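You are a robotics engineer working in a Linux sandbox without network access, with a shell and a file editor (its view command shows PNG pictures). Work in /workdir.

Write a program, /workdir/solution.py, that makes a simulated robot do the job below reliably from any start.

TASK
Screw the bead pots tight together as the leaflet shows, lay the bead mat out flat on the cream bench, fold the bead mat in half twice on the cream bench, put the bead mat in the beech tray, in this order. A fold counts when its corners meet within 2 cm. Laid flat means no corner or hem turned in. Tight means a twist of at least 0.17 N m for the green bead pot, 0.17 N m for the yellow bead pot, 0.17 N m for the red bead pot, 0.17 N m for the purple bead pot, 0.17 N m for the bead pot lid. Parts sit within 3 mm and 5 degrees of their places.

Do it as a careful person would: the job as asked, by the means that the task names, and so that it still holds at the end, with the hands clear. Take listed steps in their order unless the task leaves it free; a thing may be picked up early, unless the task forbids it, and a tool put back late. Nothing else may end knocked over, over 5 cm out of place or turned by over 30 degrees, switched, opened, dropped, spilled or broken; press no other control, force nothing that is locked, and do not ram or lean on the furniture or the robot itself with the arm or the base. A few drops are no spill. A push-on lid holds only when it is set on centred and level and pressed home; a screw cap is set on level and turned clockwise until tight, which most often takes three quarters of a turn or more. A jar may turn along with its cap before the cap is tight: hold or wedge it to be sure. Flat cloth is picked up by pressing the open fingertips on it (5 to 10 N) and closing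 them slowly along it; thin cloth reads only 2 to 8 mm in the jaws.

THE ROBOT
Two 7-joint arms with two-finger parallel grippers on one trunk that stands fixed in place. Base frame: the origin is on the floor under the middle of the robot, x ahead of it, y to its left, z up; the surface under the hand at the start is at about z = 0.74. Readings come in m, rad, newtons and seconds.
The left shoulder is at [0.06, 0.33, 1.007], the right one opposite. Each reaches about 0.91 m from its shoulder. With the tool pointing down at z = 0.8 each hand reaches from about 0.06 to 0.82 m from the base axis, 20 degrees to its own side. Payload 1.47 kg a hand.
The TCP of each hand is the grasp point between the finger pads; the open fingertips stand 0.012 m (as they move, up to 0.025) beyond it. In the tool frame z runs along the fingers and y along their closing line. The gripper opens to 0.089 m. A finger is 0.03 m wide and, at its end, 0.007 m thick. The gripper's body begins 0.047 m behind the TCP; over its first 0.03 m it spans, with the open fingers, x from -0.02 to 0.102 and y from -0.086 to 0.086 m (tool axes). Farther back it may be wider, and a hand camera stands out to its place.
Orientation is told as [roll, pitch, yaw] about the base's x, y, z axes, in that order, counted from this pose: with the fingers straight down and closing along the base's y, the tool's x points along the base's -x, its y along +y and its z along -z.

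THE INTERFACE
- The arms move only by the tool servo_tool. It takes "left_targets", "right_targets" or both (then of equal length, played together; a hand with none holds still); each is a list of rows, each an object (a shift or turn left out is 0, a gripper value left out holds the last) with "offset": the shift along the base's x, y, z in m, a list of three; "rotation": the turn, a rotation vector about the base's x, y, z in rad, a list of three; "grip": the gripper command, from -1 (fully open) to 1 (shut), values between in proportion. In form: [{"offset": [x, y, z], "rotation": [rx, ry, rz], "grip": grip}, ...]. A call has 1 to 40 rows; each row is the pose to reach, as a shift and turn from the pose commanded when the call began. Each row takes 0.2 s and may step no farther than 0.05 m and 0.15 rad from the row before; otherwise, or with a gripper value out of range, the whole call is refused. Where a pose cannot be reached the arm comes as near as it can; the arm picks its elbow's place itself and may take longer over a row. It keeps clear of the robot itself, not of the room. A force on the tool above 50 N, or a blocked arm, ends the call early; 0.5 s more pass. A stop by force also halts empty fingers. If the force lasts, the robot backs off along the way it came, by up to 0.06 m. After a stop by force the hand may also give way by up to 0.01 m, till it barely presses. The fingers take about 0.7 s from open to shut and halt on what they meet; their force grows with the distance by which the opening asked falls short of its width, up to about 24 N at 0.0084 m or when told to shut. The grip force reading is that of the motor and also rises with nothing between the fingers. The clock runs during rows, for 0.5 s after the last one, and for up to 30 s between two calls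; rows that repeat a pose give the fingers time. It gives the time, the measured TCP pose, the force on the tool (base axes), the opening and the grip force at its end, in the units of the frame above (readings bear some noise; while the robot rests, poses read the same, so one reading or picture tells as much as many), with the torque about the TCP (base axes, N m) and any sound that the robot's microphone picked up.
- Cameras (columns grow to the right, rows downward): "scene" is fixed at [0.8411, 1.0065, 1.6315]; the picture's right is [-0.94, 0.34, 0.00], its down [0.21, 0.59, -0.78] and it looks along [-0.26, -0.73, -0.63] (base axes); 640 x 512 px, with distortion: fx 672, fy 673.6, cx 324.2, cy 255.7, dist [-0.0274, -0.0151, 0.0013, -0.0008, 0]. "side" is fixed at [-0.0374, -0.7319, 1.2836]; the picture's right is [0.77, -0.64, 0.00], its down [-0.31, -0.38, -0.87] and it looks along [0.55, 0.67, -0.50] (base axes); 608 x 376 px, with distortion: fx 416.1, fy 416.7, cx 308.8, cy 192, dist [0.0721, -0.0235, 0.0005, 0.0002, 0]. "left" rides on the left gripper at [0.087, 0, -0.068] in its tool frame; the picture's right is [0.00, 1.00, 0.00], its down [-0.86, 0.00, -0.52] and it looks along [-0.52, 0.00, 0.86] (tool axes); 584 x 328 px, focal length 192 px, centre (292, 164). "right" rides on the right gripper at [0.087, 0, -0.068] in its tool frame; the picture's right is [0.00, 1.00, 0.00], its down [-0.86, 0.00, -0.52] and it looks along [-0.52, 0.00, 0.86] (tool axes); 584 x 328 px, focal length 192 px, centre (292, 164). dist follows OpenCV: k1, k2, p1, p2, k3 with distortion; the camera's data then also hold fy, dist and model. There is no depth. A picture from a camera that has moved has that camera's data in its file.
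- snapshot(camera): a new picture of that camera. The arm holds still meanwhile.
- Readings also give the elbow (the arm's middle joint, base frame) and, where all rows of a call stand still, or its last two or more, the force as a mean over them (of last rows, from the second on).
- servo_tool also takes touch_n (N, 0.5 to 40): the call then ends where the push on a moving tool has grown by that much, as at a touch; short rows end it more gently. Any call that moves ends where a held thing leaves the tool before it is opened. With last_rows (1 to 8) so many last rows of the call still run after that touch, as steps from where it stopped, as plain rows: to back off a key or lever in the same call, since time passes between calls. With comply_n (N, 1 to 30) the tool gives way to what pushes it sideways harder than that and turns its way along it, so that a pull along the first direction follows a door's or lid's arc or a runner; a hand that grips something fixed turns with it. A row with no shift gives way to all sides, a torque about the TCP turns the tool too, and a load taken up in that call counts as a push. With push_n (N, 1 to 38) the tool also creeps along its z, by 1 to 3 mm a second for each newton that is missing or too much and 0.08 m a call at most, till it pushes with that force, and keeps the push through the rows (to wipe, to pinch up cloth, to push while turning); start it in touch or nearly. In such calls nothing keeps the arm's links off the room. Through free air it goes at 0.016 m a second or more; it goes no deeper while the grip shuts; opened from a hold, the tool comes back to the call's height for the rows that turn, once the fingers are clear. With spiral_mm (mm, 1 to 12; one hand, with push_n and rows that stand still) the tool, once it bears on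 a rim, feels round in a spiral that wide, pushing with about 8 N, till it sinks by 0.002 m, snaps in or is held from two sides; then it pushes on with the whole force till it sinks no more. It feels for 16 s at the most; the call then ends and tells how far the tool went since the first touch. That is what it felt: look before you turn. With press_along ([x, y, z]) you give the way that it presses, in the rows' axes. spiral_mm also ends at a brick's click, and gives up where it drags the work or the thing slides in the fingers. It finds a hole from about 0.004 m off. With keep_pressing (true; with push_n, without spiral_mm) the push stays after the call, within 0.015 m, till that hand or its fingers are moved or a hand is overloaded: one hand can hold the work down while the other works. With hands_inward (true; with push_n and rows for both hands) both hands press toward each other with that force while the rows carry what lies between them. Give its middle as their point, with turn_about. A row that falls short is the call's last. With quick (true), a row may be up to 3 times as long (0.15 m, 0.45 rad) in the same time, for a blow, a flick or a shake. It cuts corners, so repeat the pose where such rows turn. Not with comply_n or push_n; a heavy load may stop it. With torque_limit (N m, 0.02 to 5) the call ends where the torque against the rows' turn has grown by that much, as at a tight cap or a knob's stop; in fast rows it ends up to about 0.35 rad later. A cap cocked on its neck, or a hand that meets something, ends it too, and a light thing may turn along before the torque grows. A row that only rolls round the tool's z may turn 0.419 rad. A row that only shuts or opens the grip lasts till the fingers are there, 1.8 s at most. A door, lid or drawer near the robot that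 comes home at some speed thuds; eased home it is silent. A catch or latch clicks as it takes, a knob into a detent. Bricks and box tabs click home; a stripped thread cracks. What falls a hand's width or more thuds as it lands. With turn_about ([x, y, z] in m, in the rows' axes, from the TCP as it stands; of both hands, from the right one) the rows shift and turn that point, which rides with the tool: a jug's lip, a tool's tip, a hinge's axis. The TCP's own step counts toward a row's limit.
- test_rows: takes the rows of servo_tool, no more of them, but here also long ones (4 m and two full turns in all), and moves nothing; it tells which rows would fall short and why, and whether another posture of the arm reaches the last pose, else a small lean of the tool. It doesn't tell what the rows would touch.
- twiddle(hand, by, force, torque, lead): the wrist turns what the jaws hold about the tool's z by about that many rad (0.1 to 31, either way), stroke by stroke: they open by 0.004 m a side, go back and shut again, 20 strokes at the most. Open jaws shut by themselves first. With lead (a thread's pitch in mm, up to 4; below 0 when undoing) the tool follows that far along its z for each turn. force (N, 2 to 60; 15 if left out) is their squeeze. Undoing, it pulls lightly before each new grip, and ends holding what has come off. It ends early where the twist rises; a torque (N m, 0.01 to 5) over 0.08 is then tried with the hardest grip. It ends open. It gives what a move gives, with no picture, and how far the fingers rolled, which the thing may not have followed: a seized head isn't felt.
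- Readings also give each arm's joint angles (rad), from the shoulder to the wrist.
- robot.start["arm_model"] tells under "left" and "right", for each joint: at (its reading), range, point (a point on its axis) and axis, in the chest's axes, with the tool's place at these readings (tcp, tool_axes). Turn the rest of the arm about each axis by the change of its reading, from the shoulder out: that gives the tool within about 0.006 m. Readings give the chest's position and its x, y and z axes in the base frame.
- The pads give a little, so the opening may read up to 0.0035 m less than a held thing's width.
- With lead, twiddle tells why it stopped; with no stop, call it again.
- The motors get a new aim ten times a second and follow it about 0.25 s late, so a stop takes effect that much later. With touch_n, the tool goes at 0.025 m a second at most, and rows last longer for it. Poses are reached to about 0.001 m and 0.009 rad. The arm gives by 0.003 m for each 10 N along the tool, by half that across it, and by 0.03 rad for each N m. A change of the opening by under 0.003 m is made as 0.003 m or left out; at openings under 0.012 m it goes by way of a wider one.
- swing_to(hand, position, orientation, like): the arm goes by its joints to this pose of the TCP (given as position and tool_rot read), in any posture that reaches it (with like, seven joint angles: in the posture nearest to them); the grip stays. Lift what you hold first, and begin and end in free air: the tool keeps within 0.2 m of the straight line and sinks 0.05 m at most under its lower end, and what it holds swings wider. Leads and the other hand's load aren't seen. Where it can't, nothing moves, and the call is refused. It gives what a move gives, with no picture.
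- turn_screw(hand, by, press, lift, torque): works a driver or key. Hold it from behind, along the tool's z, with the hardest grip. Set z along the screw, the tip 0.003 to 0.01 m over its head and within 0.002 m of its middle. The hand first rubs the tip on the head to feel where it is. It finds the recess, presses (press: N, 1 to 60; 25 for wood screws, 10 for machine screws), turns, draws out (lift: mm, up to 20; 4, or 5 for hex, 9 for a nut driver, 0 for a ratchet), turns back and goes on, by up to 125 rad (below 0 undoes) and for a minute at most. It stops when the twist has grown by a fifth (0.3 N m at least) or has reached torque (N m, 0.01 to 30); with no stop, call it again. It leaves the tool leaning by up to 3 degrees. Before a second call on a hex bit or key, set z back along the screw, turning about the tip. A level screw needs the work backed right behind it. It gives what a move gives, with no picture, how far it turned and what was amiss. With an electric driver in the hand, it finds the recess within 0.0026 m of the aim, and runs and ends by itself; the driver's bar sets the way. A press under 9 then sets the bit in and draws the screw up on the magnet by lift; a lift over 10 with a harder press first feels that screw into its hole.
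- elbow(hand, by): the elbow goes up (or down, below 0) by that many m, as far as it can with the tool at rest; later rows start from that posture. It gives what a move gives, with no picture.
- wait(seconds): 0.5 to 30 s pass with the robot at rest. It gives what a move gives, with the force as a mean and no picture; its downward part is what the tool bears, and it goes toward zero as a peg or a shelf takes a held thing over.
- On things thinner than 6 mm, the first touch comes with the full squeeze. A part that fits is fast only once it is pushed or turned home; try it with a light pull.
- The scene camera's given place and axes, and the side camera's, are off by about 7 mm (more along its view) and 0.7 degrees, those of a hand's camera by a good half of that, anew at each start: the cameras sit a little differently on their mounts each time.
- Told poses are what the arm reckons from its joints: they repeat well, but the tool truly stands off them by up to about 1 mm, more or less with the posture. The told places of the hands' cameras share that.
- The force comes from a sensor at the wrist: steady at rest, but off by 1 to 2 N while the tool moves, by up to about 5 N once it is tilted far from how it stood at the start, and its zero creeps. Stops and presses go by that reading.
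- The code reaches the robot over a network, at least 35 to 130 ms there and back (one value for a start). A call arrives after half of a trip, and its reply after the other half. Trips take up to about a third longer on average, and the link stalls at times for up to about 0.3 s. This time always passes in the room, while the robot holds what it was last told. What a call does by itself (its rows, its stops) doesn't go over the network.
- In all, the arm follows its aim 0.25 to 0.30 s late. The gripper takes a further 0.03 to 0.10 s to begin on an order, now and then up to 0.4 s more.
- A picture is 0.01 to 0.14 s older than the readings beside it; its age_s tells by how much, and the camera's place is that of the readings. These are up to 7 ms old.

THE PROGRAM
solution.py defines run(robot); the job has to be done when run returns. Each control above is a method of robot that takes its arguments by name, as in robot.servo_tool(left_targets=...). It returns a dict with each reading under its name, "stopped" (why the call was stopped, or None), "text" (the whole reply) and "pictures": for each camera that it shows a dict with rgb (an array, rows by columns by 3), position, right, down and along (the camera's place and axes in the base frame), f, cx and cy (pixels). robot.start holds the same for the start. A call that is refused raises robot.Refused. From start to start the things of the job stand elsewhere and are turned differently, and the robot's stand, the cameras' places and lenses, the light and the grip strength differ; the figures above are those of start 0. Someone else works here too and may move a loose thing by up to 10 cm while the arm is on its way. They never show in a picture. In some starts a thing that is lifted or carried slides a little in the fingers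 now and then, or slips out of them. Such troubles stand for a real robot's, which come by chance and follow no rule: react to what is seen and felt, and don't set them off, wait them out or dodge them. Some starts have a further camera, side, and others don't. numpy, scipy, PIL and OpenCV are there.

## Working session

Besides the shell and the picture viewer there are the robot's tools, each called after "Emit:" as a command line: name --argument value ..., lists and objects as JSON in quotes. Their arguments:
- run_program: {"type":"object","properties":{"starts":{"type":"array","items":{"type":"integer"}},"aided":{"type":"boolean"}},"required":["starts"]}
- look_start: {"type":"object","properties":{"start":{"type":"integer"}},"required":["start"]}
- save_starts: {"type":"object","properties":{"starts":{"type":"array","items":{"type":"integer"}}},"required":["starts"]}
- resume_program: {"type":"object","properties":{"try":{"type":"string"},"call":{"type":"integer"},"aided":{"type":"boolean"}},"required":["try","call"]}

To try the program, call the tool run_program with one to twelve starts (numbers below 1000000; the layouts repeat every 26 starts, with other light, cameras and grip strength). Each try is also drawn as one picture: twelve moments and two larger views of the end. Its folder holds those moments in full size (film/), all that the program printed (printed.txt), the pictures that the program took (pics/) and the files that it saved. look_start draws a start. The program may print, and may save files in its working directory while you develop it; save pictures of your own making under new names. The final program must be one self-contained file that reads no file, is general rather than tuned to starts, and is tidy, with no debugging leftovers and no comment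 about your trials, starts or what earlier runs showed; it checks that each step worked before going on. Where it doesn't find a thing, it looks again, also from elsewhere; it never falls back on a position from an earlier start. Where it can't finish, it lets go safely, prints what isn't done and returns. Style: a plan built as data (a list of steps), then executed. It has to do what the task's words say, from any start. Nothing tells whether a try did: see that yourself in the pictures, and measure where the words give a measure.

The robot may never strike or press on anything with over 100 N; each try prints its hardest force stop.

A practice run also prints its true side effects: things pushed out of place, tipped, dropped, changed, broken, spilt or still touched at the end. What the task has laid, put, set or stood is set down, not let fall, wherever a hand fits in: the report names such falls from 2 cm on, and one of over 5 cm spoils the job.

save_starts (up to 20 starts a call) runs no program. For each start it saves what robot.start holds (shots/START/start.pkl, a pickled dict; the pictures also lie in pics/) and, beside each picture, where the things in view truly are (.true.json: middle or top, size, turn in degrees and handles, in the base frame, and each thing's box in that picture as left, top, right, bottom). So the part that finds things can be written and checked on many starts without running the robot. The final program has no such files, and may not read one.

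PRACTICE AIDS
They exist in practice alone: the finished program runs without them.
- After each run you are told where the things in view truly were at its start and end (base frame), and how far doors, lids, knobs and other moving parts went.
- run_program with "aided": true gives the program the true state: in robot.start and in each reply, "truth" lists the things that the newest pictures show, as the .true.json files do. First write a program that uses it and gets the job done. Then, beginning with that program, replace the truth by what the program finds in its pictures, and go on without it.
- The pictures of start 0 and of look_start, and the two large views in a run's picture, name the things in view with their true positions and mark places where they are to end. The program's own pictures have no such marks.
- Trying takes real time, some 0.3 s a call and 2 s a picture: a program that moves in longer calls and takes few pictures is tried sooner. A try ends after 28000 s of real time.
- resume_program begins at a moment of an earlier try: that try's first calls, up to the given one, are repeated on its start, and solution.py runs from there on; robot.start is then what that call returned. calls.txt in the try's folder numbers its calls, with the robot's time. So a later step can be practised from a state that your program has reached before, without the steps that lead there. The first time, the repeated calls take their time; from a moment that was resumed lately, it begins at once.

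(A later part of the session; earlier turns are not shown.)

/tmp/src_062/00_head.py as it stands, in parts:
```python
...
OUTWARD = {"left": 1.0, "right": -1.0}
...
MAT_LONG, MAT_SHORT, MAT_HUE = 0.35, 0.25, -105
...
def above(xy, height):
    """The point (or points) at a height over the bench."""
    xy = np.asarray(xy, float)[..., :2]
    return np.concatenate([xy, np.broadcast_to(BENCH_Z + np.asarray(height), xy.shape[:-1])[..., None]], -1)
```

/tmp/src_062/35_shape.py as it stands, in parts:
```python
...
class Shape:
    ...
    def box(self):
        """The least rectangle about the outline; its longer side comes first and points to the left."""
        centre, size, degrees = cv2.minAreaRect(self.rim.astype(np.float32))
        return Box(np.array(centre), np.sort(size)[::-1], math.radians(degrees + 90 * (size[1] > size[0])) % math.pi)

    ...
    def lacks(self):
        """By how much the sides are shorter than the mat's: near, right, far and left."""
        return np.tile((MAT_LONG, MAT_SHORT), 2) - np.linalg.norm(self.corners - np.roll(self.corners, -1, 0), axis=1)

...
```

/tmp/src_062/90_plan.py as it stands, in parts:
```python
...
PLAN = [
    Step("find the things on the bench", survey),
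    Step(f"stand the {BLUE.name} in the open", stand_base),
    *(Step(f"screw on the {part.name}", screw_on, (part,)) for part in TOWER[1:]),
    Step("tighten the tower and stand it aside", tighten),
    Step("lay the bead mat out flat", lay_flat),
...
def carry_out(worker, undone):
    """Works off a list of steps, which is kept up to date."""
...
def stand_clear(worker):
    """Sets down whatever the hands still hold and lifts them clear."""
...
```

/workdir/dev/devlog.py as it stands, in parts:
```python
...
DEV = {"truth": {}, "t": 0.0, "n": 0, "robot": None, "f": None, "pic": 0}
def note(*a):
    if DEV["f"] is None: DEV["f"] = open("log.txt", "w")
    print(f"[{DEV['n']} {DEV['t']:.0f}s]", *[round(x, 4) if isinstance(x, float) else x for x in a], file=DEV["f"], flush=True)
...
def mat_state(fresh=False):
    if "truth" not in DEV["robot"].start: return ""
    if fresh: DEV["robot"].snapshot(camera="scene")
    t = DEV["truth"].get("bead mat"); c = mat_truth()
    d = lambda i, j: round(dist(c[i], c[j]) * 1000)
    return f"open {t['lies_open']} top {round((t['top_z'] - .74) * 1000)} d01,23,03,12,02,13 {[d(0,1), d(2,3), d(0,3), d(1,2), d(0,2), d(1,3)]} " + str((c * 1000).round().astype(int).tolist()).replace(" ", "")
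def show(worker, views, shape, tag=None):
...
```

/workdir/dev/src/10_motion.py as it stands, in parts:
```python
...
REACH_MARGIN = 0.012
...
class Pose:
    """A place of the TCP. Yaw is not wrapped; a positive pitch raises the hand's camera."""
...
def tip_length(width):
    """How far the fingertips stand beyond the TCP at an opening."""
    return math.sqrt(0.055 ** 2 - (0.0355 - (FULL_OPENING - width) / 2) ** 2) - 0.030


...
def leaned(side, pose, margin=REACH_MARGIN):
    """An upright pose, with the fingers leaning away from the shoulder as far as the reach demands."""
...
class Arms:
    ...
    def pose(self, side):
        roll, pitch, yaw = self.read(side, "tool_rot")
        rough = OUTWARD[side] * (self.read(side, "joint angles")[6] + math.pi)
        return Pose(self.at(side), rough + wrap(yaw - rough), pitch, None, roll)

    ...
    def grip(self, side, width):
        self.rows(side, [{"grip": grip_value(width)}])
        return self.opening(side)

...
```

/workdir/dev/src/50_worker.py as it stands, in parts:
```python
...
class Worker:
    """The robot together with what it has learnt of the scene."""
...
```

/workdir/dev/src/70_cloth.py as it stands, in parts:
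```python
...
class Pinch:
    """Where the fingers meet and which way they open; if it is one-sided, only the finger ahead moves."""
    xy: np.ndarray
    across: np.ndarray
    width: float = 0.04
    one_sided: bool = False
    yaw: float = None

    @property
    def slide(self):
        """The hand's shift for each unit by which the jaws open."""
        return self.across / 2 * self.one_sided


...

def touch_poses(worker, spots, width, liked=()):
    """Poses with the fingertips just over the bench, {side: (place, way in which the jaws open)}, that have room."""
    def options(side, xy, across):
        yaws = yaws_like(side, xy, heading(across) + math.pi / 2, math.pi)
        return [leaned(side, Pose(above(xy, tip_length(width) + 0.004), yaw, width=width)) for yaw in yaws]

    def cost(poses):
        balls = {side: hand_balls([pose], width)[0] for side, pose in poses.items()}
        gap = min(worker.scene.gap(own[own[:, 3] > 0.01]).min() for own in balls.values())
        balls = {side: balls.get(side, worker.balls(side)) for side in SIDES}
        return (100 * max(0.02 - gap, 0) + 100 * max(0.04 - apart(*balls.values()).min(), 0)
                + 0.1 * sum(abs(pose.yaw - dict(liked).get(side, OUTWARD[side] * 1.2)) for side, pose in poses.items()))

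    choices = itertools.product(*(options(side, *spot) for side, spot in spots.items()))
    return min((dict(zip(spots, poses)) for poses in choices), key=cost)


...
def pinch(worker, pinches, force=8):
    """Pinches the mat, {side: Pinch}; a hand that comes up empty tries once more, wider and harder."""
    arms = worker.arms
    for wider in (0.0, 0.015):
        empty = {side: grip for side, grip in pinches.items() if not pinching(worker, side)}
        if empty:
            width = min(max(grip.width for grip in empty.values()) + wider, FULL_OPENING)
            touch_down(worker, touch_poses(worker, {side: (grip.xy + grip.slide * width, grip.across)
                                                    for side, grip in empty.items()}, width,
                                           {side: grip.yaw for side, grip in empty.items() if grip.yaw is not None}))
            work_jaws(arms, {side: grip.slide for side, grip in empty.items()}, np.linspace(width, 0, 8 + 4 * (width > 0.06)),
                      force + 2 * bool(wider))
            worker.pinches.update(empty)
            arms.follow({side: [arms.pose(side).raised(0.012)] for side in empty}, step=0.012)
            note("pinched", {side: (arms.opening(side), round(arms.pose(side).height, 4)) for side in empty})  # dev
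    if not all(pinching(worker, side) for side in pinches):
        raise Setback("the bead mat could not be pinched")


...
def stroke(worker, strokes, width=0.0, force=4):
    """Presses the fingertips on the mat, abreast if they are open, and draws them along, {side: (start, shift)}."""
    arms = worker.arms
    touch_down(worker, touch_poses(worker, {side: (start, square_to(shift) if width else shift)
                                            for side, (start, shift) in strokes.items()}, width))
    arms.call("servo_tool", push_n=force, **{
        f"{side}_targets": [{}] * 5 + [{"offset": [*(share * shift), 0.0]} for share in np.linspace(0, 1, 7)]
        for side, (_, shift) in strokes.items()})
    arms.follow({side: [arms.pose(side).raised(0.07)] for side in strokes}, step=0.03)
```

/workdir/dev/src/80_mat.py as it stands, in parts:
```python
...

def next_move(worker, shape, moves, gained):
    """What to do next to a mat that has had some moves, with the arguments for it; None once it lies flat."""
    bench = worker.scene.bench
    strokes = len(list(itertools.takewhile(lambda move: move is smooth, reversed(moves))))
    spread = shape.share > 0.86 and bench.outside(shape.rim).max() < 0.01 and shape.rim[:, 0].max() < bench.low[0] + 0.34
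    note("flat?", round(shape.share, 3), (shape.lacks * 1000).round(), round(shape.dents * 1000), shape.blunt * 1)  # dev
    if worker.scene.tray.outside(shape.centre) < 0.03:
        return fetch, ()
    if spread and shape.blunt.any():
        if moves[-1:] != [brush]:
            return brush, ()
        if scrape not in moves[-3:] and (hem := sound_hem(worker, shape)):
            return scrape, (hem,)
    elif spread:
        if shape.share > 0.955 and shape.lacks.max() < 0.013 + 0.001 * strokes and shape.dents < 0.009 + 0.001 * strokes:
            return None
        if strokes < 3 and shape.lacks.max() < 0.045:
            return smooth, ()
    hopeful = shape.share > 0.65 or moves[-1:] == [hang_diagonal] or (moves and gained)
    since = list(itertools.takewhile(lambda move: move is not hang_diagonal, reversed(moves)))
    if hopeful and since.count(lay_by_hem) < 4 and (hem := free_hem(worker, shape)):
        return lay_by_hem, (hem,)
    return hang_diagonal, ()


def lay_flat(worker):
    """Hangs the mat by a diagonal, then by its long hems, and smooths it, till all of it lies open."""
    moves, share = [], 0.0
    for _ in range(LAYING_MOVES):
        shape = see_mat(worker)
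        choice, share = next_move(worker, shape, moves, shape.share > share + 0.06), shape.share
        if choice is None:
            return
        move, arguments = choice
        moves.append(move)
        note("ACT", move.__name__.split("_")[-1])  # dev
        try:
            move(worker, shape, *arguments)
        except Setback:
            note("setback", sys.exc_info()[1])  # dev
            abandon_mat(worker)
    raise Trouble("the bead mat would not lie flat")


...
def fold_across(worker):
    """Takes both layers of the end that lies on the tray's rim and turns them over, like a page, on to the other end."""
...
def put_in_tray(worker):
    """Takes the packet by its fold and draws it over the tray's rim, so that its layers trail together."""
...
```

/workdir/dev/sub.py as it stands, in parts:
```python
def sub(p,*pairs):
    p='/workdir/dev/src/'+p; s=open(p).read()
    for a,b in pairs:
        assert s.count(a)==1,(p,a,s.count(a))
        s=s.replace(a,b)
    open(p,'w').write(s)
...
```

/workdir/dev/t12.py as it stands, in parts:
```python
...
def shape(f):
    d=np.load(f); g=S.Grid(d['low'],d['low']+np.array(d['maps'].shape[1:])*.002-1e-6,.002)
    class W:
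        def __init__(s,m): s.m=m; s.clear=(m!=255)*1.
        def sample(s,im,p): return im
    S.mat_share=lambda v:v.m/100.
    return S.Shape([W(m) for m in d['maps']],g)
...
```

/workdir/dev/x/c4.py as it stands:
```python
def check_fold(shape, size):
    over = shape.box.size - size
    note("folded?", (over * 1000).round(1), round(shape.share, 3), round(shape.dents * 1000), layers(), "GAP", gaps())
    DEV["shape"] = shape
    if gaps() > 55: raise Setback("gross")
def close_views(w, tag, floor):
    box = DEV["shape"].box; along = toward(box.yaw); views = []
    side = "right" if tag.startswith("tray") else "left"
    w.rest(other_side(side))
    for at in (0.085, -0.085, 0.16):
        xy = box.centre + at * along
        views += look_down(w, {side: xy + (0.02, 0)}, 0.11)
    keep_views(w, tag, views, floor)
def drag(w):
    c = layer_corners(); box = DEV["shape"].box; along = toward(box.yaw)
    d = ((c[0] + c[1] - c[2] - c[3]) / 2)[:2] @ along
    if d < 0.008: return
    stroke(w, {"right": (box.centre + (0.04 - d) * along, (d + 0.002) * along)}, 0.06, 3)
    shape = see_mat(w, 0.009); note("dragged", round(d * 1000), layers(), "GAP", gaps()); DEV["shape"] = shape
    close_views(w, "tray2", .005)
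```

```bash
cd /workdir/dev; cat > mo.py <<'EOF'
import cv2, numpy as np, sys
# mo.py RUN scale start:n,n,n ...
run, scale = sys.argv[1], float(sys.argv[2]); out=[]
for a in sys.argv[3:]:
    s, ns = a.split(':')
    out.append(np.hstack([cv2.putText(cv2.resize(cv2.imread(f'/workdir/runs/{run}_start{s}/m{int(n):03d}.png'),(int(400*scale),int(300*scale)),interpolation=cv2.INTER_AREA),f'{s}:{n}',(2,12),0,.4,(0,0,0),1) for n in ns.split(',')]))
w=max(o.shape[1] for o in out)
cv2.imwrite('/workdir/view/s.png', np.vstack([np.pad(o,((0,0),(0,w-o.shape[1]),(0,0))) for o in out]))
EOF
python3 mo.py 063 .55 0:175,211,240,267,292 5:198,232,256,280,304 12:261,271,296,306,329 3:93,122,155,188,212
```

```text
(no output)
```

View /workdir/view/s.png

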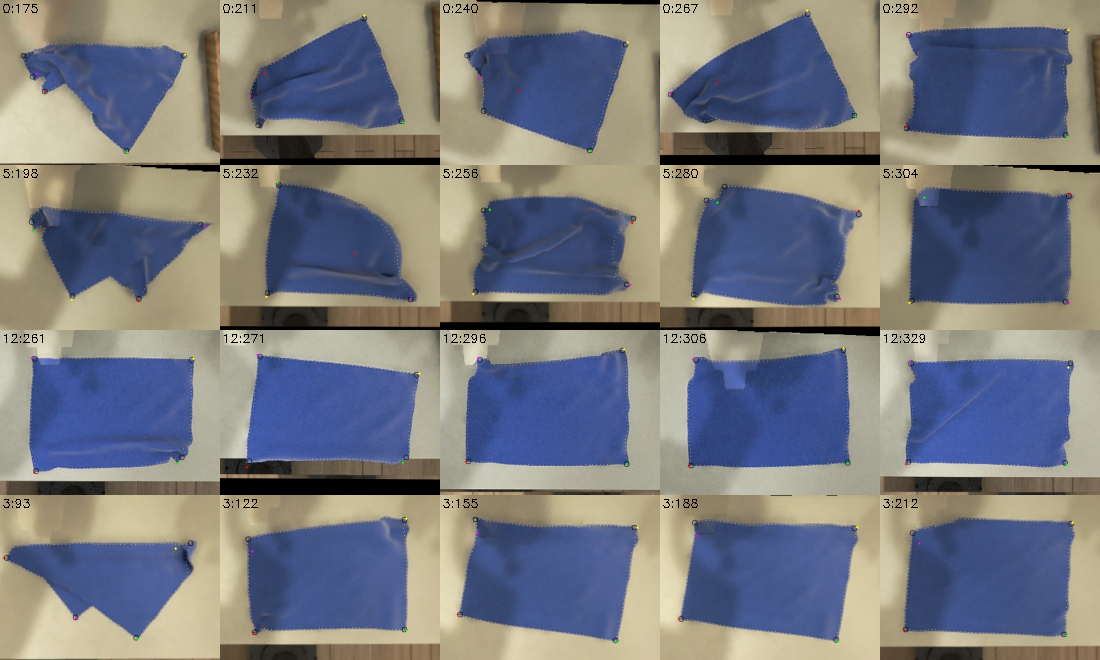

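```bash
cd /workdir/runs; sed -n '/^\[155 /,/^\[188 /p' 063_start3/log.txt | grep -v "travel end\|elbow" | sed 's/d01,23,03,12,02,13//; s/, /,/g; s/  */ /g' | cut -c1-190 | head -14; sed -n '/^\[329 /,$p' 063_start12/log.txt | grep -v "travel\|elbow" | sed 's/d01,23,03,12,02,13//; s/, /,/g; s/  */ /g' | cut -c1-190 | head -14
```

```text
[155 293s] mat area 0.918 True open 0.9 top 16 [353,349,182,254,436,386] [[495,213,4],[435,-135,1],[685,-179,3],[672,170,1]]
[155 293s] flat? 0.918 [ 5. 2. -1. 40.] 10 [0 0 0 0]
[155 293s] ACT smooth
[155 293s] travel left [([0.504,0.186,0.838],1.2)]
[156 296s] travel right [([0.593,-0.144,0.989],np.float64(0.0)),([0.593,-0.144,0.989],-1.5),([0.593,-0.144,0.873],-1.5),([0.688,0.157,0.873],-1.5),([0.688,0.157,0.838],-1.5)]
[160 308s] ! servo_tool None ['right hand out of reach,approached as far as the arm can: row 11 (row 11: the arm is stretched; short by 0.002 m and 0.0 rad)']
[161 309s] travel right [([0.609,-0.131,0.99],0.0)]
[162 313s] travel left [([0.608,0.155,0.99],0.0)]
[166 316s] mat area 0.926 True open 0.91 top 16 [354,344,185,252,432,387] [[508,218,2],[439,-129,1],[687,-175,2],[686,169,1]]
[166 316s] flat? 0.926 [ 7. -0. 5. 42.] 8 [0 0 0 0]
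[166 316s] ACT smooth
[166 316s] travel left [([0.518,0.19,0.838],1.2)]
[167 319s] travel right [([0.608,-0.131,0.99],np.float64(0.0)),([0.732,0.051,0.99],-1.6),([0.732,0.051,0.838],-1.6),([0.698,0.155,0.838],-1.6),([0.698,0.155,0.838],-1.6)]
[171 330s] ! servo_tool None ['right hand out of reach,approached as far as the arm can: row 12 (row 12: the arm is stretched; short by 0.003 m and 0.0 rad)']
[329 625s] mat area 0.893 True open 0.88 top 16 [351,345,224,212,412,409] [[407,184,1],[406,-167,1],[618,-170,1],[631,175,3]]
[329 625s] flat? 0.893 [10. 30. 4. 32.] 9 [0 0 0 0]
[329 625s] ACT smooth
[340 646s] mat area 0.922 True open 0.91 top 15 [350,342,249,210,413,417] [[390,187,3],[404,-163,1],[614,-160,1],[639,181,5]]
[340 646s] flat? 0.922 [ 8. 32. 6. 8.] 6 [0 0 0 0]
[340 646s] ACT smooth
[345 658s] ! servo_tool None ['left hand out of reach,approached as far as the arm can: row 12 (row 12: the arm is stretched; short by 0.004 m and 0.0 rad)']
[346 660s] ! servo_tool None ['left hand out of reach,approached as far as the arm can: row 3 (row 3: the arm is stretched; short by 0.024 m and 0.0 rad)']
[351 666s] mat area 0.908 True open 0.89 top 16 [351,342,246,211,413,417] [[396,173,3],[423,-177,1],[634,-164,1],[642,178,4]]
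[351 666s] flat? 0.908 [ 5. 26. 12. 8.] 7 [0 0 0 0]
[351 666s] ACT smooth
[356 679s] ! servo_tool None ['left hand out of reach,approached as far as the arm can: row 10 (row 10: the arm is stretched; short by 0.001 m and 0.0 rad)']
[357 680s] ! servo_tool None ['left hand out of reach,approached as far as the arm can: row 3 (row 3: the arm is stretched; short by 0.012 m and 0.0 rad)']
[357 680s] ution.py",line 2232,in run
```

```bash
cd /workdir/dev; cat > /tmp/e.py <<'EOF'
from sub import *
sub('80_mat.py',
('def next_move(worker, shape, moves, gained):','def next_move(worker, shape, moves, gain):'),
('        if strokes < 3 and shape.lacks.max() < 0.045:','        if strokes < 3 and shape.lacks.max() < 0.045 and (not strokes or gain > 0.01 or shape.lacks.max() < 0.025):'),
('or (moves and gained)','or (moves and gain > 0.06)'),
('shape.share > share + 0.06), shape.share','shape.share - share), shape.share'),
('''    hopeful = shape.share > 0.65 or''','''    strip = shape.share > 0.47 and shape.box.size[0] * shape.box.size[1] < 0.6 * MAT_LONG * MAT_SHORT
    hopeful = strip or shape.share > 0.65 or'''))
sub('70_cloth.py',
('return [leaned(side, Pose(above(xy, tip_length(width) + 0.004), yaw, width=width)) for yaw in yaws]','return [leaned(side, Pose(above(xy, tip_length(width) + 0.004), yaw, width=width), margin) for yaw in yaws]'),
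('def touch_poses(worker, spots, width, liked=()):','def touch_poses(worker, spots, width, margin=REACH_MARGIN):'),
('abs(pose.yaw - dict(liked).get(side, OUTWARD[side] * 1.2))','abs(pose.yaw - OUTWARD[side] * 1.2)'),
('''for side, grip in empty.items()}, width,
                                           {side: grip.yaw for side, grip in empty.items() if grip.yaw is not None}))''','''for side, grip in empty.items()}, width))'''),
('    yaw: float = None\n',''),
('for side, (start, shift) in strokes.items()}, width))','for side, (start, shift) in strokes.items()}, width, 0.04))'))
EOF
PYTHONPATH=. python3 /tmp/e.py
cat > x/full2.py <<'EOF'
def _fold(w): fold_across(w); close_views(w, "bench", 0.)
def _put(w): put_in_tray(w); close_views(w, "tray", .005); drag(w)
PLAN[-2] = replace(PLAN[-2], action=_fold); PLAN[-1] = replace(PLAN[-1], action=_put)
def MAIN(robot):
    DEV["cap"] = 1300
    w = Worker(robot); undone = list(PLAN)
    try: carry_out(w, undone)
    except Trouble as e:
        if len(undone) <= 4 or w.scene is None: raise
        note("POTS FAILED", e); print("POTS FAILED", e); stand_clear(w); carry_out(w, PLAN[-4:])
    while DEV["t"] < 900: carry_out(w, PLAN[-4:])
EOF
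python3 build.py x/c4.py x/full2.py; python3 ck.py; grep -n "yaw=\|\.yaw is" src/70_cloth.py src/80_mat.py | head; sed -n '/^def tighten(/,/^def regrip/p' src/60_pots.py | head -5
```

```text
undefined set()
src/70_cloth.py:39:        poses[side] = replace(pose, yaw=float(np.clip(0.0, *yaw_range(side, pose.at))))
src/70_cloth.py:144:    move_mat(worker, {side: [lifted, lifted.over(xy, yaw=turned_yaw(side, xy, pose.yaw + turn))]}, settle=3)
def tighten(worker):
    """One hand holds the lowest pot while the other twists the lid, which tightens every joint between them."""
    arms, scene = worker.arms, worker.scene
    for _ in range(5):
        if "left" not in hands_for(scene.places[BLUE]):
```

```bash
cd /workdir/dev; sed -n '/^def tighten(/,/^def regrip/p' src/60_pots.py; sed -n '/^class Outline/,/^class Sighting/p' src/30_find.py | head -48
```

```text
def tighten(worker):
    """One hand holds the lowest pot while the other twists the lid, which tightens every joint between them."""
    arms, scene = worker.arms, worker.scene
    for _ in range(5):
        if "left" not in hands_for(scene.places[BLUE]):
            shift(worker, BLUE, np.array([0.45, 0.1]))
        place = tightening_place(scene, scene.places[BLUE])
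        square = yaws_like("left", place, HOLDER.yaw)[-1]
        if not pick(worker, BLUE, lambda: grasps(worker, BLUE, ["left"], liked=lambda hand: square + 0.9)):
            continue
        standing = Pose(above(place, worker.hang["left"]), square + 0.9)
        waiting, holding = holder_poses(place)
        if carry(worker, "left", BLUE, standing.raised(0.008)):
            arms.go("left", standing.raised(-0.012), step=0.004, touch_n=3)
            worker.travel("right", waiting.raised(0.1))
            arms.go("right", waiting, step=0.025)
            arms.go("left", standing.over(place, arms.pose("left").height + TOWER_LIFT), step=0.012, settle=1)
            tight = holds(worker, "left") and twist_held(worker, holding, standing.raised(TOWER_LIFT), square - 0.8)
            arms.go("right", waiting, step=0.02)
            if holds(worker, "left"):
                arms.go("left", standing.raised(0.012), step=0.012)
            worker.rest("right")
            if holds(worker, "left"):
                put_down(worker, "left", BLUE, parking_place(scene) if tight else place)
            else:
                worker.hang["left"] = 0.0
                worker.search(BLUE)
            if tight:
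                return
    raise Trouble("the tower could not be tightened")


def regrip(arms, side, pose):
class Outline:
    """The clearest edges in a view of a part, or of the top of a tower, as points about its axis."""

    def __init__(self, view, stack, guess, foot=0.0):
        self.view, self.guess = view, np.asarray(guess, float)
        near = heading(view.origin[:2] - guess) + np.linspace(-1.5, 1.5, 32)
        (top, foot), *lower = levels(stack, foot)
        if top is LID:
            arcs = [(top, np.linspace(0, math.tau, 56, endpoint=False), POT_RADIUS - 0.0003, foot + top.height, 1.0),
                    (top, near[4:-4], POT_RADIUS, foot, 0.7)]
        else:
            arcs = [(top, near, POT_RADIUS, foot, 1.0), (top, near[2:-2], BEAD_RADIUS, foot + top.height, 0.45),
                    (top, near[2:-2] + math.pi, BEAD_RADIUS, foot + BEAD_HEIGHT, 0.6)]
        arcs += [(part, near, POT_RADIUS, foot, 0.6) for part, foot in lower[:1]]
        rows = np.array([(*(radius * toward(a)), z, *toward(a), 0.0, weight, TOWER.index(part))
                         for part, angles, radius, z, weight in arcs for a in angles])
        self.points, self.weights = rows[:, :3], rows[:, 6]
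        self.parts = [(rows[:, 7] == TOWER.index(part), self.images(part)) for part in stack[-2:]]
        rim = above(guess, 0.0) + self.points
        normals = view.pixels(rim + 0.001 * rows[:, 3:6]) - view.pixels(rim)
        self.normals = normals / np.linalg.norm(normals, axis=-1, keepdims=True)

    def images(self, part):
        if part is LID:
            return [cv2.GaussianBlur(image, (0, 0), 0.7) for image in (self.view.light, self.view.whiteness()[0])]
        return [self.view.tint(part.hue, part.strength * 1.3)]

    def steps(self, pixels):
        """How much like the edge that belongs there each pixel looks, and whether it is in sight."""
        inner, outer = pixels - 1.3 * self.normals, pixels + 1.3 * self.normals
        likeness = np.zeros(pixels.shape[:-1])
        for own, images in self.parts:
            steps = [View.at_pixels(image, inner[..., own, :]) - View.at_pixels(image, outer[..., own, :])
                     for image in images]
            likeness[..., own] = (0.6 * np.tanh(steps[0] / 0.4) if len(steps) == 1 else
                                  0.6 * np.tanh(np.abs(steps[0]) / 0.12) + 0.2 * np.tanh(steps[1] / 0.5) - 0.1)
        return likeness, View.at_pixels(self.view.clear, outer)

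    def fit(self, reach=0.012):
        """The place of the axis, and the outline's contrast there."""
        xy, contrast = self.guess, 0.0
        for span, cell in ((reach, 0.001), (0.00125, 0.00025)):
            grid = Grid.around(xy, span + cell / 4, cell)
            steps, seen = self.steps(self.view.pixels(above(grid.points, 0.0)[:, :, None] + self.points))
            seen = seen * self.weights
            xy, contrast = grid.best((steps * seen).sum(-1) / np.maximum(seen.sum(-1), 0.7 * self.weights.sum()))
        return xy, contrast
```

```bash
cd /workdir/dev && ls; ls src x; wc -l src/*.py; cat x/full2.py; cat x/c4.py
```

```text
S.py
a.py
aid.py
base0.py
build.py
ck.py
cl.py
devlog.py
ds.py
ex.sh
exp.py
exp1.py
f1.py
hp.py
last.sh
lay.py
lg.sh
ml.sh
mm.py
mo.py
oo.py
sh.py
sm.sh
src
sub.py
t1.py
t10.py
t11.py
t12.py
t13.py
t14.py
t15.py
t2.py
t3.py
t4.py
t5.py
t6.py
t7.py
t8.py
t9.py
u.py
x
src:
00_head.py
10_motion.py
20_view.py
30_find.py
35_shape.py
40_scene.py
50_worker.py
60_pots.py
70_cloth.py
80_mat.py
90_plan.py

x:
a1.py
a2.py
a3.py
a4.py
b0.py
b1.py
b2.py
b3.py
b4.py
bed.py
c4.py
e1.py
e2.py
e3.py
e4.py
e5.py
f.py
full.py
full2.py
lib.py
    74 src/00_head.py
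   235 src/10_motion.py
   141 src/20_view.py
   249 src/30_find.py
    95 src/35_shape.py
   124 src/40_scene.py
   200 src/50_worker.py
   361 src/60_pots.py
   271 src/70_cloth.py
   416 src/80_mat.py
    63 src/90_plan.py
  2229 total
def _fold(w): fold_across(w); close_views(w, "bench", 0.)
def _put(w): put_in_tray(w); close_views(w, "tray", .005); drag(w)
PLAN[-2] = replace(PLAN[-2], action=_fold); PLAN[-1] = replace(PLAN[-1], action=_put)
def MAIN(robot):
    DEV["cap"] = 1300
    w = Worker(robot); undone = list(PLAN)
    try: carry_out(w, undone)
    except Trouble as e:
        if len(undone) <= 4 or w.scene is None: raise
        note("POTS FAILED", e); print("POTS FAILED", e); stand_clear(w); carry_out(w, PLAN[-4:])
    while DEV["t"] < 900: carry_out(w, PLAN[-4:])
def check_fold(shape, size):
    over = shape.box.size - size
    note("folded?", (over * 1000).round(1), round(shape.share, 3), round(shape.dents * 1000), layers(), "GAP", gaps())
    DEV["shape"] = shape
    if gaps() > 55: raise Setback("gross")
def close_views(w, tag, floor):
    box = DEV["shape"].box; along = toward(box.yaw); views = []
    side = "right" if tag.startswith("tray") else "left"
    w.rest(other_side(side))
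    for at in (0.085, -0.085, 0.16):
        xy = box.centre + at * along
        views += look_down(w, {side: xy + (0.02, 0)}, 0.11)
    keep_views(w, tag, views, floor)
def drag(w):
    c = layer_corners(); box = DEV["shape"].box; along = toward(box.yaw)
    d = ((c[0] + c[1] - c[2] - c[3]) / 2)[:2] @ along
    if d < 0.008: return
    stroke(w, {"right": (box.centre + (0.04 - d) * along, (d + 0.002) * along)}, 0.06, 3)
    shape = see_mat(w, 0.009); note("dragged", round(d * 1000), layers(), "GAP", gaps()); DEV["shape"] = shape
    close_views(w, "tray2", .005)
```

```bash
cd /workdir/dev && python3 build.py x/c4.py x/full2.py && python3 ck.py; cat src/00_head.py src/90_plan.py src/70_cloth.py
```

```text
undefined set()
"""Screw the bead pots into a tower, lay the bead mat flat, fold it twice, put it in the tray."""
import contextlib
import itertools
import math
from dataclasses import dataclass, replace

import cv2
import numpy as np
from scipy import ndimage, optimize
from scipy.spatial.transform import Rotation

BENCH_Z = 0.74
SIDES = ("left", "right")
SHOULDER = {"left": np.array([0.06, 0.33, 1.007]), "right": np.array([0.06, -0.33, 1.007])}
OUTWARD = {"left": 1.0, "right": -1.0}
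FULL_OPENING = 0.0888

BENCH_SIZE = np.array([0.60, 1.22])
LEAFLET_WIDTH, LEAFLET_DEPTH, LEAFLET_HEIGHT = 0.42, 0.195, 0.265
TRAY_SIZE, TRAY_HEIGHT, TRAY_FLOOR, TRAY_HUE = np.array([0.26, 0.23]), 0.025, 0.005, 58
MAT_LONG, MAT_SHORT, MAT_HUE = 0.35, 0.25, -105
POT_RADIUS, BEAD_RADIUS, BEAD_HEIGHT, POT_PITCH = 0.025, 0.021, 0.025, 0.026


@dataclass(frozen=True)
class Part:
    """A pot or the lid; hue and strength are those of its colour against the cream bench."""
    name: str
    hue: float
    strength: float
    height: float = 0.031


BLUE = Part("blue bead pot", -110, 0.60)
LID = Part("bead pot lid", -103, 0.14, 0.013)
TOWER = (BLUE, Part("green bead pot", 178, 0.38), Part("yellow bead pot", 80, 0.55),
         Part("red bead pot", 20, 0.52), Part("purple bead pot", -64, 0.48), LID)


class Trouble(Exception):
    """A step could not be finished."""


class Setback(Trouble):
    """The mat slipped or came to lie badly, so that some of the work has to be done again."""


def unit(v):
    v = np.asarray(v, float)
    return v / max(np.linalg.norm(v), 1e-9)


def dist(a, b):
    return float(np.linalg.norm(np.asarray(a, float) - np.asarray(b, float)))


def heading(v):
    return math.atan2(v[1], v[0])


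def toward(angle):
    return np.array([math.cos(angle), math.sin(angle)])


def wrap(angle):
    return (angle + math.pi) % math.tau - math.pi


def above(xy, height):
    """The point (or points) at a height over the bench."""
    xy = np.asarray(xy, float)[..., :2]
    return np.concatenate([xy, np.broadcast_to(BENCH_Z + np.asarray(height), xy.shape[:-1])[..., None]], -1)


# ---------------------------------------------------------------- the plan

@dataclass(frozen=True)
class Step:
    """What is done, by which action, and the action to go back to after a setback."""
    words: str
    action: object
    arguments: tuple = ()
    back_to: object = None


PLAN = [
    Step("find the things on the bench", survey),
    Step(f"stand the {BLUE.name} in the open", stand_base),
    *(Step(f"screw on the {part.name}", screw_on, (part,)) for part in TOWER[1:]),
    Step("tighten the tower and stand it aside", tighten),
    Step("lay the bead mat out flat", lay_flat),
    Step("fold the bead mat once", fold_lengthwise, back_to=lay_flat),
    Step("fold the bead mat again", fold_across, back_to=lay_flat),
    Step("put the bead mat in the tray", put_in_tray, back_to=lay_flat),
]
SETBACKS = 6


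def carry_out(worker, undone):
    """Works off a list of steps, which is kept up to date."""
    setbacks = 0
    while undone:
        step = undone[0]
        note("STEP", step.words)  # dev
        try:
            step.action(worker, *step.arguments)
            del undone[0]
        except Setback as setback:
            setbacks += 1
            note("SETBACK", setback)  # dev
            if step.back_to is None or setbacks > SETBACKS:
                raise
            print(f"Laying the bead mat out again: {setback}.")
            abandon_mat(worker)
            undone[:] = PLAN[[earlier.action for earlier in PLAN].index(step.back_to):]


def stand_clear(worker):
    """Sets down whatever the hands still hold and lifts them clear."""
    arms = worker.arms
    for side in SIDES:
        if holds(worker, side):
            arms.go(side, arms.pose(side).over(arms.at(side), worker.hang[side] - 0.01), step=0.005, touch_n=3)
            let_go(worker, side)
    abandon_mat(worker)


def run(robot):
    worker, undone = Worker(robot), list(PLAN)
    try:
        carry_out(worker, undone)
        print("The job is done.")
    except (Trouble, robot.Refused) as trouble:
        note("TROUBLE", trouble)  # dev
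        print(f"Stopped: {trouble}. Not done: " + "; ".join(step.words for step in undone) + ".")
        with contextlib.suppress(Trouble, robot.Refused):
            stand_clear(worker)
# ---------------------------------------------------------------- handling the mat

DRAG_HEIGHT = 0.031
ALONG_X, ALONG_Y = np.eye(2)


@dataclass(frozen=True)
class Pinch:
    """Where the fingers meet and which way they open; if it is one-sided, only the finger ahead moves."""
    xy: np.ndarray
    across: np.ndarray
    width: float = 0.04
    one_sided: bool = False

    @property
    def slide(self):
        """The hand's shift for each unit by which the jaws open."""
        return self.across / 2 * self.one_sided


def bring_hands(worker, poses):
    """Brings one or both hands to their poses through free air; a hand that is in the way goes first."""
    arms = worker.arms
    for side in sorted(poses, key=lambda side: -dist(poses[side].at, arms.at(other_side(side)))):
        other = other_side(side)
        if dist(poses[side].at[:2], arms.at(other)[:2]) < 0.2 and not pinching(worker, other) and (
                other not in poses or dist(poses[other].at, arms.at(other)) > 0.01):
            worker.rest(other)
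        worker.travel(side, poses[side], settle=0)


def look_down(worker, spots, height=0.25):
    """Views of the bench from above, {side: place to look at}."""
    poses = {}
    for side, xy in spots.items():
        pose = Pose(above((max(xy[0] + 0.07, 0.22 + 0.8 * height), xy[1]), height), 0.0, 0.4, 0.0)
        while not reaches(side, pose):
            pose = pose.over(pose.at[:2] + 0.02 * unit(SHOULDER[side][:2] - pose.at[:2]), pitch=pose.pitch * 0.85)
        poses[side] = replace(pose, yaw=float(np.clip(0.0, *yaw_range(side, pose.at))))
    bring_hands(worker, poses)
    worker.arms.follow({side: [pose] for side, pose in poses.items()}, settle=1)
    return [worker.look(side) for side in spots]


def outline_of_mat(worker, views, height=0.002):
    scene = worker.scene
    shape = Shape(views, Grid(scene.bench.low - 0.04, scene.bench.high - (0.06, 0.0), 0.002), height)
    if shape.found:
        scene.note_mat(shape.grid.value(shape.mask, scene.grid.points) > 0.5)
    show(worker, views, shape)  # dev
    return shape


def see_mat(worker, height=0.002):
    """Looks at the mat with both hands empty, from more places till all of it is seen."""
    scene, views = worker.scene, []
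    for forward, aside in ((0.0, 0.0), (-0.06, 0.06), (0.05, -0.06), (0.0, 0.35), (0.0, -0.35)):
        x, y = scene.mat_at + (forward, aside)
        sides = [side for side in SIDES if OUTWARD[side] * y > -0.22]
        views += look_down(worker, {side: (x, y + OUTWARD[side] * 0.13 * (len(sides) - 1)) for side in sides})
        shape = outline_of_mat(worker, views, height)
        if shape.whole or (shape.found and scene.bench.outside(shape.rim).max() > 0):
            break
    if not shape.found:
        raise Trouble("the bead mat is nowhere to be seen")
    return shape


def pinching(worker, side):
    return side in worker.pinches and 0.0006 < worker.arms.opening(side) < 0.022


def touch_poses(worker, spots, width, margin=REACH_MARGIN):
    """Poses with the fingertips just over the bench, {side: (place, way in which the jaws open)}, that have room."""
    def options(side, xy, across):
        yaws = yaws_like(side, xy, heading(across) + math.pi / 2, math.pi)
        return [leaned(side, Pose(above(xy, tip_length(width) + 0.004), yaw, width=width), margin) for yaw in yaws]

    def cost(poses):
        balls = {side: hand_balls([pose], width)[0] for side, pose in poses.items()}
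        gap = min(worker.scene.gap(own[own[:, 3] > 0.01]).min() for own in balls.values())
        balls = {side: balls.get(side, worker.balls(side)) for side in SIDES}
        return (100 * max(0.02 - gap, 0) + 100 * max(0.04 - apart(*balls.values()).min(), 0)
                + 0.1 * sum(abs(pose.yaw - OUTWARD[side] * 1.2) for side, pose in poses.items()))

    choices = itertools.product(*(options(side, *spot) for side, spot in spots.items()))
    return min((dict(zip(spots, poses)) for poses in choices), key=cost)


def touch_down(worker, poses):
    """Lowers the hands to their poses, or till they bear on the mat."""
    arms = worker.arms
    bring_hands(worker, {side: pose.raised(0.07) for side, pose in poses.items()})
    arms.follow({side: [pose.raised(0.025)] for side, pose in poses.items()}, step=0.025, settle=1)
    if any(dist(arms.at(side), pose.raised(0.025).at) > 0.012 for side, pose in poses.items()):
        raise Setback("a hand cannot get at the bead mat")
    arms.follow({side: [pose] for side, pose in poses.items()}, step=0.005, settle=1, touch_n=12)


def work_jaws(arms, slides, widths, force):
    """Presses the fingertips on and takes the jaws through some openings, while each hand slides along."""
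    arms.call("servo_tool", push_n=force, **{
        f"{side}_targets": [{}] * 4 + [{"grip": grip_value(width), "offset": [*(slide * (width - widths[0])), 0.0]}
                                       for width in (*widths[1:], widths[-1])] for side, slide in slides.items()})


def pinch(worker, pinches, force=8):
    """Pinches the mat, {side: Pinch}; a hand that comes up empty tries once more, wider and harder."""
    arms = worker.arms
    for wider in (0.0, 0.015):
        empty = {side: grip for side, grip in pinches.items() if not pinching(worker, side)}
        if empty:
            width = min(max(grip.width for grip in empty.values()) + wider, FULL_OPENING)
            touch_down(worker, touch_poses(worker, {side: (grip.xy + grip.slide * width, grip.across)
                                                    for side, grip in empty.items()}, width))
            work_jaws(arms, {side: grip.slide for side, grip in empty.items()}, np.linspace(width, 0, 8 + 4 * (width > 0.06)),
                      force + 2 * bool(wider))
            worker.pinches.update(empty)
            arms.follow({side: [arms.pose(side).raised(0.012)] for side in empty}, step=0.012)
            note("pinched", {side: (arms.opening(side), round(arms.pose(side).height, 4)) for side in empty})  # dev
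    if not all(pinching(worker, side) for side in pinches):
        raise Setback("the bead mat could not be pinched")


def move_mat(worker, paths, step=0.03, settle=0, upright=True):
    """Takes the pinching hands through lists of poses."""
    stopped = worker.arms.persist(paths, step, settle, upright)
    if not all(pinching(worker, side) for side in paths):
        raise Setback("the bead mat slipped from the fingers")
    if stopped:
        raise Setback("a hand could not follow its way with the bead mat")


def turned_yaw(side, xy, yaw):
    """The yaw in the wrist's range that is the same as a yaw, or nearest to it."""
    low, high = yaw_range(side, xy)
    return float(np.clip((low + high) / 2 + wrap(yaw - (low + high) / 2), low - 0.15, high + 0.15))


def hang_by_one(worker, side, xy, height, turn):
    """Lifts the mat with one hand and lets it hang over a place, turned by an angle."""
    pose = worker.arms.pose(side)
    lifted = pose.over(pose.at, height)
    move_mat(worker, {side: [lifted, lifted.over(xy, yaw=turned_yaw(side, xy, pose.yaw + turn))]}, settle=3)


def hands_line(arms):
    """The middle between the hands, the heading from the right one to the left one, and their distance."""
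    left, right = (arms.at(side)[:2] for side in SIDES)
    return (left + right) / 2, math.pi / 2 + wrap(heading(left - right) - math.pi / 2), dist(left, right)


def swing(worker, stations, span=None, step=0.03, settle=0, right_higher=0.0):
    """Takes both pinching hands through stations: (x and y of their middle, heading of their line, height)."""
    poses = {side: worker.arms.pose(side) for side in SIDES}
    middle, angle, now = hands_line(worker.arms)
    stations = np.array([(*middle, angle, poses["left"].height), *stations])
    stations = np.concatenate([np.linspace(a, b, 2 + int(abs(b[2] - a[2]) / 0.3))[1:] for a, b in zip(stations, stations[1:])])
    move_mat(worker, {side: [Pose(above((x, y) + OUTWARD[side] * (span or now) / 2 * toward(turned), height),
                                  pose.yaw + turned - angle).raised(right_higher * (side == "right"))
                             for x, y, turned, height in stations]
                      for side, pose in poses.items()}, step, settle)


def draw_taut(worker, longest, tension):
    """Moves the pinching hands apart till the mat pulls."""
    arms = worker.arms
    poses = {side: arms.pose(side) for side in SIDES}
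    _, angle, span = hands_line(arms)
    way = toward(angle)

    def pull():
        return (arms.read("right", "ft_force") - arms.read("left", "ft_force"))[:2] @ way

    arms.rows("left", [{}] * 3)
    loose, gain, pulls = pull(), 0.0, []
    while span + gain < longest and pull() - loose < tension:
        gain += 0.005 * tension
        move_mat(worker, {side: [pose.over(pose.at[:2] + OUTWARD[side] * gain / 2 * way)]
                          for side, pose in poses.items()}, settle=2)
        pulls.append(round(float(pull() - loose), 1))  # dev
    note("span", span + gain, pulls[-4:], len(pulls), mat_state(True))  # dev


def hang_by_two(worker, ahead, height, slack=0.0):
    """Lifts the mat with both hands and hangs it along the bench's edge, so far ahead of it."""
    middle, angle, span = hands_line(worker.arms)
    place = (worker.scene.bench.low[0] + ahead, mat_line(worker.scene))
    swing(worker, [(*middle, angle, height * 0.9), (*place, math.pi / 2, height)], span - slack, settle=1)


def draw_along(worker, stations):
    """Draws the mat that both hands hold through stations: (distance ahead of the bench's edge, height)."""
    scene = worker.scene
    edge, y = scene.bench.low[0], mat_line(scene)
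    swing(worker, [(edge + ahead, y, math.pi / 2, height) for ahead, height in stations], step=0.022, settle=1)
    worker.trailing = ALONG_X * np.sign(stations[-2][0] - stations[-1][0])
    scene.mat_at = np.array([edge + stations[-1][0], y]) + 0.1 * worker.trailing
    note("laid", mat_state(True))  # dev


def release(worker, sides):
    """Opens the fingers where they are and lifts them clear."""
    arms = worker.arms
    arms.call("servo_tool", **{f"{side}_targets": [{"grip": grip_value(0.035)}] for side in sides})
    arms.follow({side: [arms.pose(side).raised(0.07)] for side in sides}, step=0.03)
    for side in sides:
        del worker.pinches[side]


def lay_down(worker, side, end, way, run):
    """Lowers the mat that hangs from one hand while moving along a way, so that it trails behind."""
    pose = worker.arms.pose(side)
    stations = ((run, pose.height - 0.015), (run - 0.12, pose.height - 0.055), (0.04, DRAG_HEIGHT + 0.008), (0.0, DRAG_HEIGHT))
    note("hung", mat_state(True))  # dev
    move_mat(worker, {side: [pose.over(end - way * back, height) for back, height in stations]}, step=0.025, settle=1)
    worker.scene.mat_at = end - way * pose.height / 2
    note("laid", mat_state(True))  # dev


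def spread_out(worker, sides):
    """Lets go by opening the fingertips on the bench, which draws the pleat out again."""
    arms, slides = worker.arms, {}
    for side in sides:
        across = toward(arms.pose(side).yaw + math.pi / 2)
        outward = np.sign(across @ (arms.at(side) - arms.at(other_side(side)))[:2])
        slides[side] = outward * across / 2 * worker.pinches.pop(side).one_sided
    arms.follow({side: [arms.pose(side).over(arms.at(side), tip_length(0) + 0.003)] for side in sides}, step=0.01)
    work_jaws(arms, slides, np.linspace(0, 0.05, 7), 5)
    arms.follow({side: [arms.pose(side).raised(0.08)] for side in sides}, step=0.03)


def slip_off(worker, way, wipe):
    """Lets go of a fold; the trailing finger stays where it is, then wipes the pleat over."""
    arms, width = worker.arms, 0.027
    rows = [{"grip": grip_value(width * share), "offset": [*(way * width / 2 * share), 0.0]} for share in (0.33, 0.66, 1, 1)]
    rows += [{"offset": [*(way * (width / 2 + wipe * share)), rise]}
             for share, rise in ((0.33, 0.002), (0.66, 0.004), (1, 0.008), (1, 0.04), (1, 0.075))]
    arms.call("servo_tool", **{f"{side}_targets": rows for side in worker.pinches})
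    worker.pinches.clear()


def abandon_mat(worker):
    """Brings what a hand still holds of the mat over the bench, lowers it, lets go and lifts the hands clear."""
    arms, scene = worker.arms, worker.scene
    keeper = next((side for side in SIDES if pinching(worker, side) and arms.pose(side).height > 0.07), None)
    for side in set(worker.pinches) - {keeper}:
        release(worker, [side])
    if keeper:
        pose, outward = arms.pose(keeper), OUTWARD[keeper] * ALONG_Y
        scene.mat_at = np.array([scene.bench.low[0] + 0.17, mat_line(scene)])
        worker.rest(other_side(keeper))
        stations = (pose.at, 0.4), (scene.mat_at - 0.1 * outward, 0.4), (scene.mat_at + 0.2 * outward, 0.05)
        arms.persist({keeper: [pose.over(*station) for station in stations]}, step=0.025)
        release(worker, [keeper])
    for side in SIDES:
        if arms.pose(side).height < 0.1:
            arms.go(side, arms.pose(side).over(arms.at(side), 0.12))


def stroke(worker, strokes, width=0.0, force=4):
    """Presses the fingertips on the mat, abreast if they are open, and draws them along, {side: (start, shift)}."""
    arms = worker.arms
    touch_down(worker, touch_poses(worker, {side: (start, square_to(shift) if width else shift)
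                                            for side, (start, shift) in strokes.items()}, width, 0.04))
    arms.call("servo_tool", push_n=force, **{
        f"{side}_targets": [{}] * 5 + [{"offset": [*(share * shift), 0.0]} for share in np.linspace(0, 1, 7)]
        for side, (_, shift) in strokes.items()})
    arms.follow({side: [arms.pose(side).raised(0.07)] for side in strokes}, step=0.03)
```

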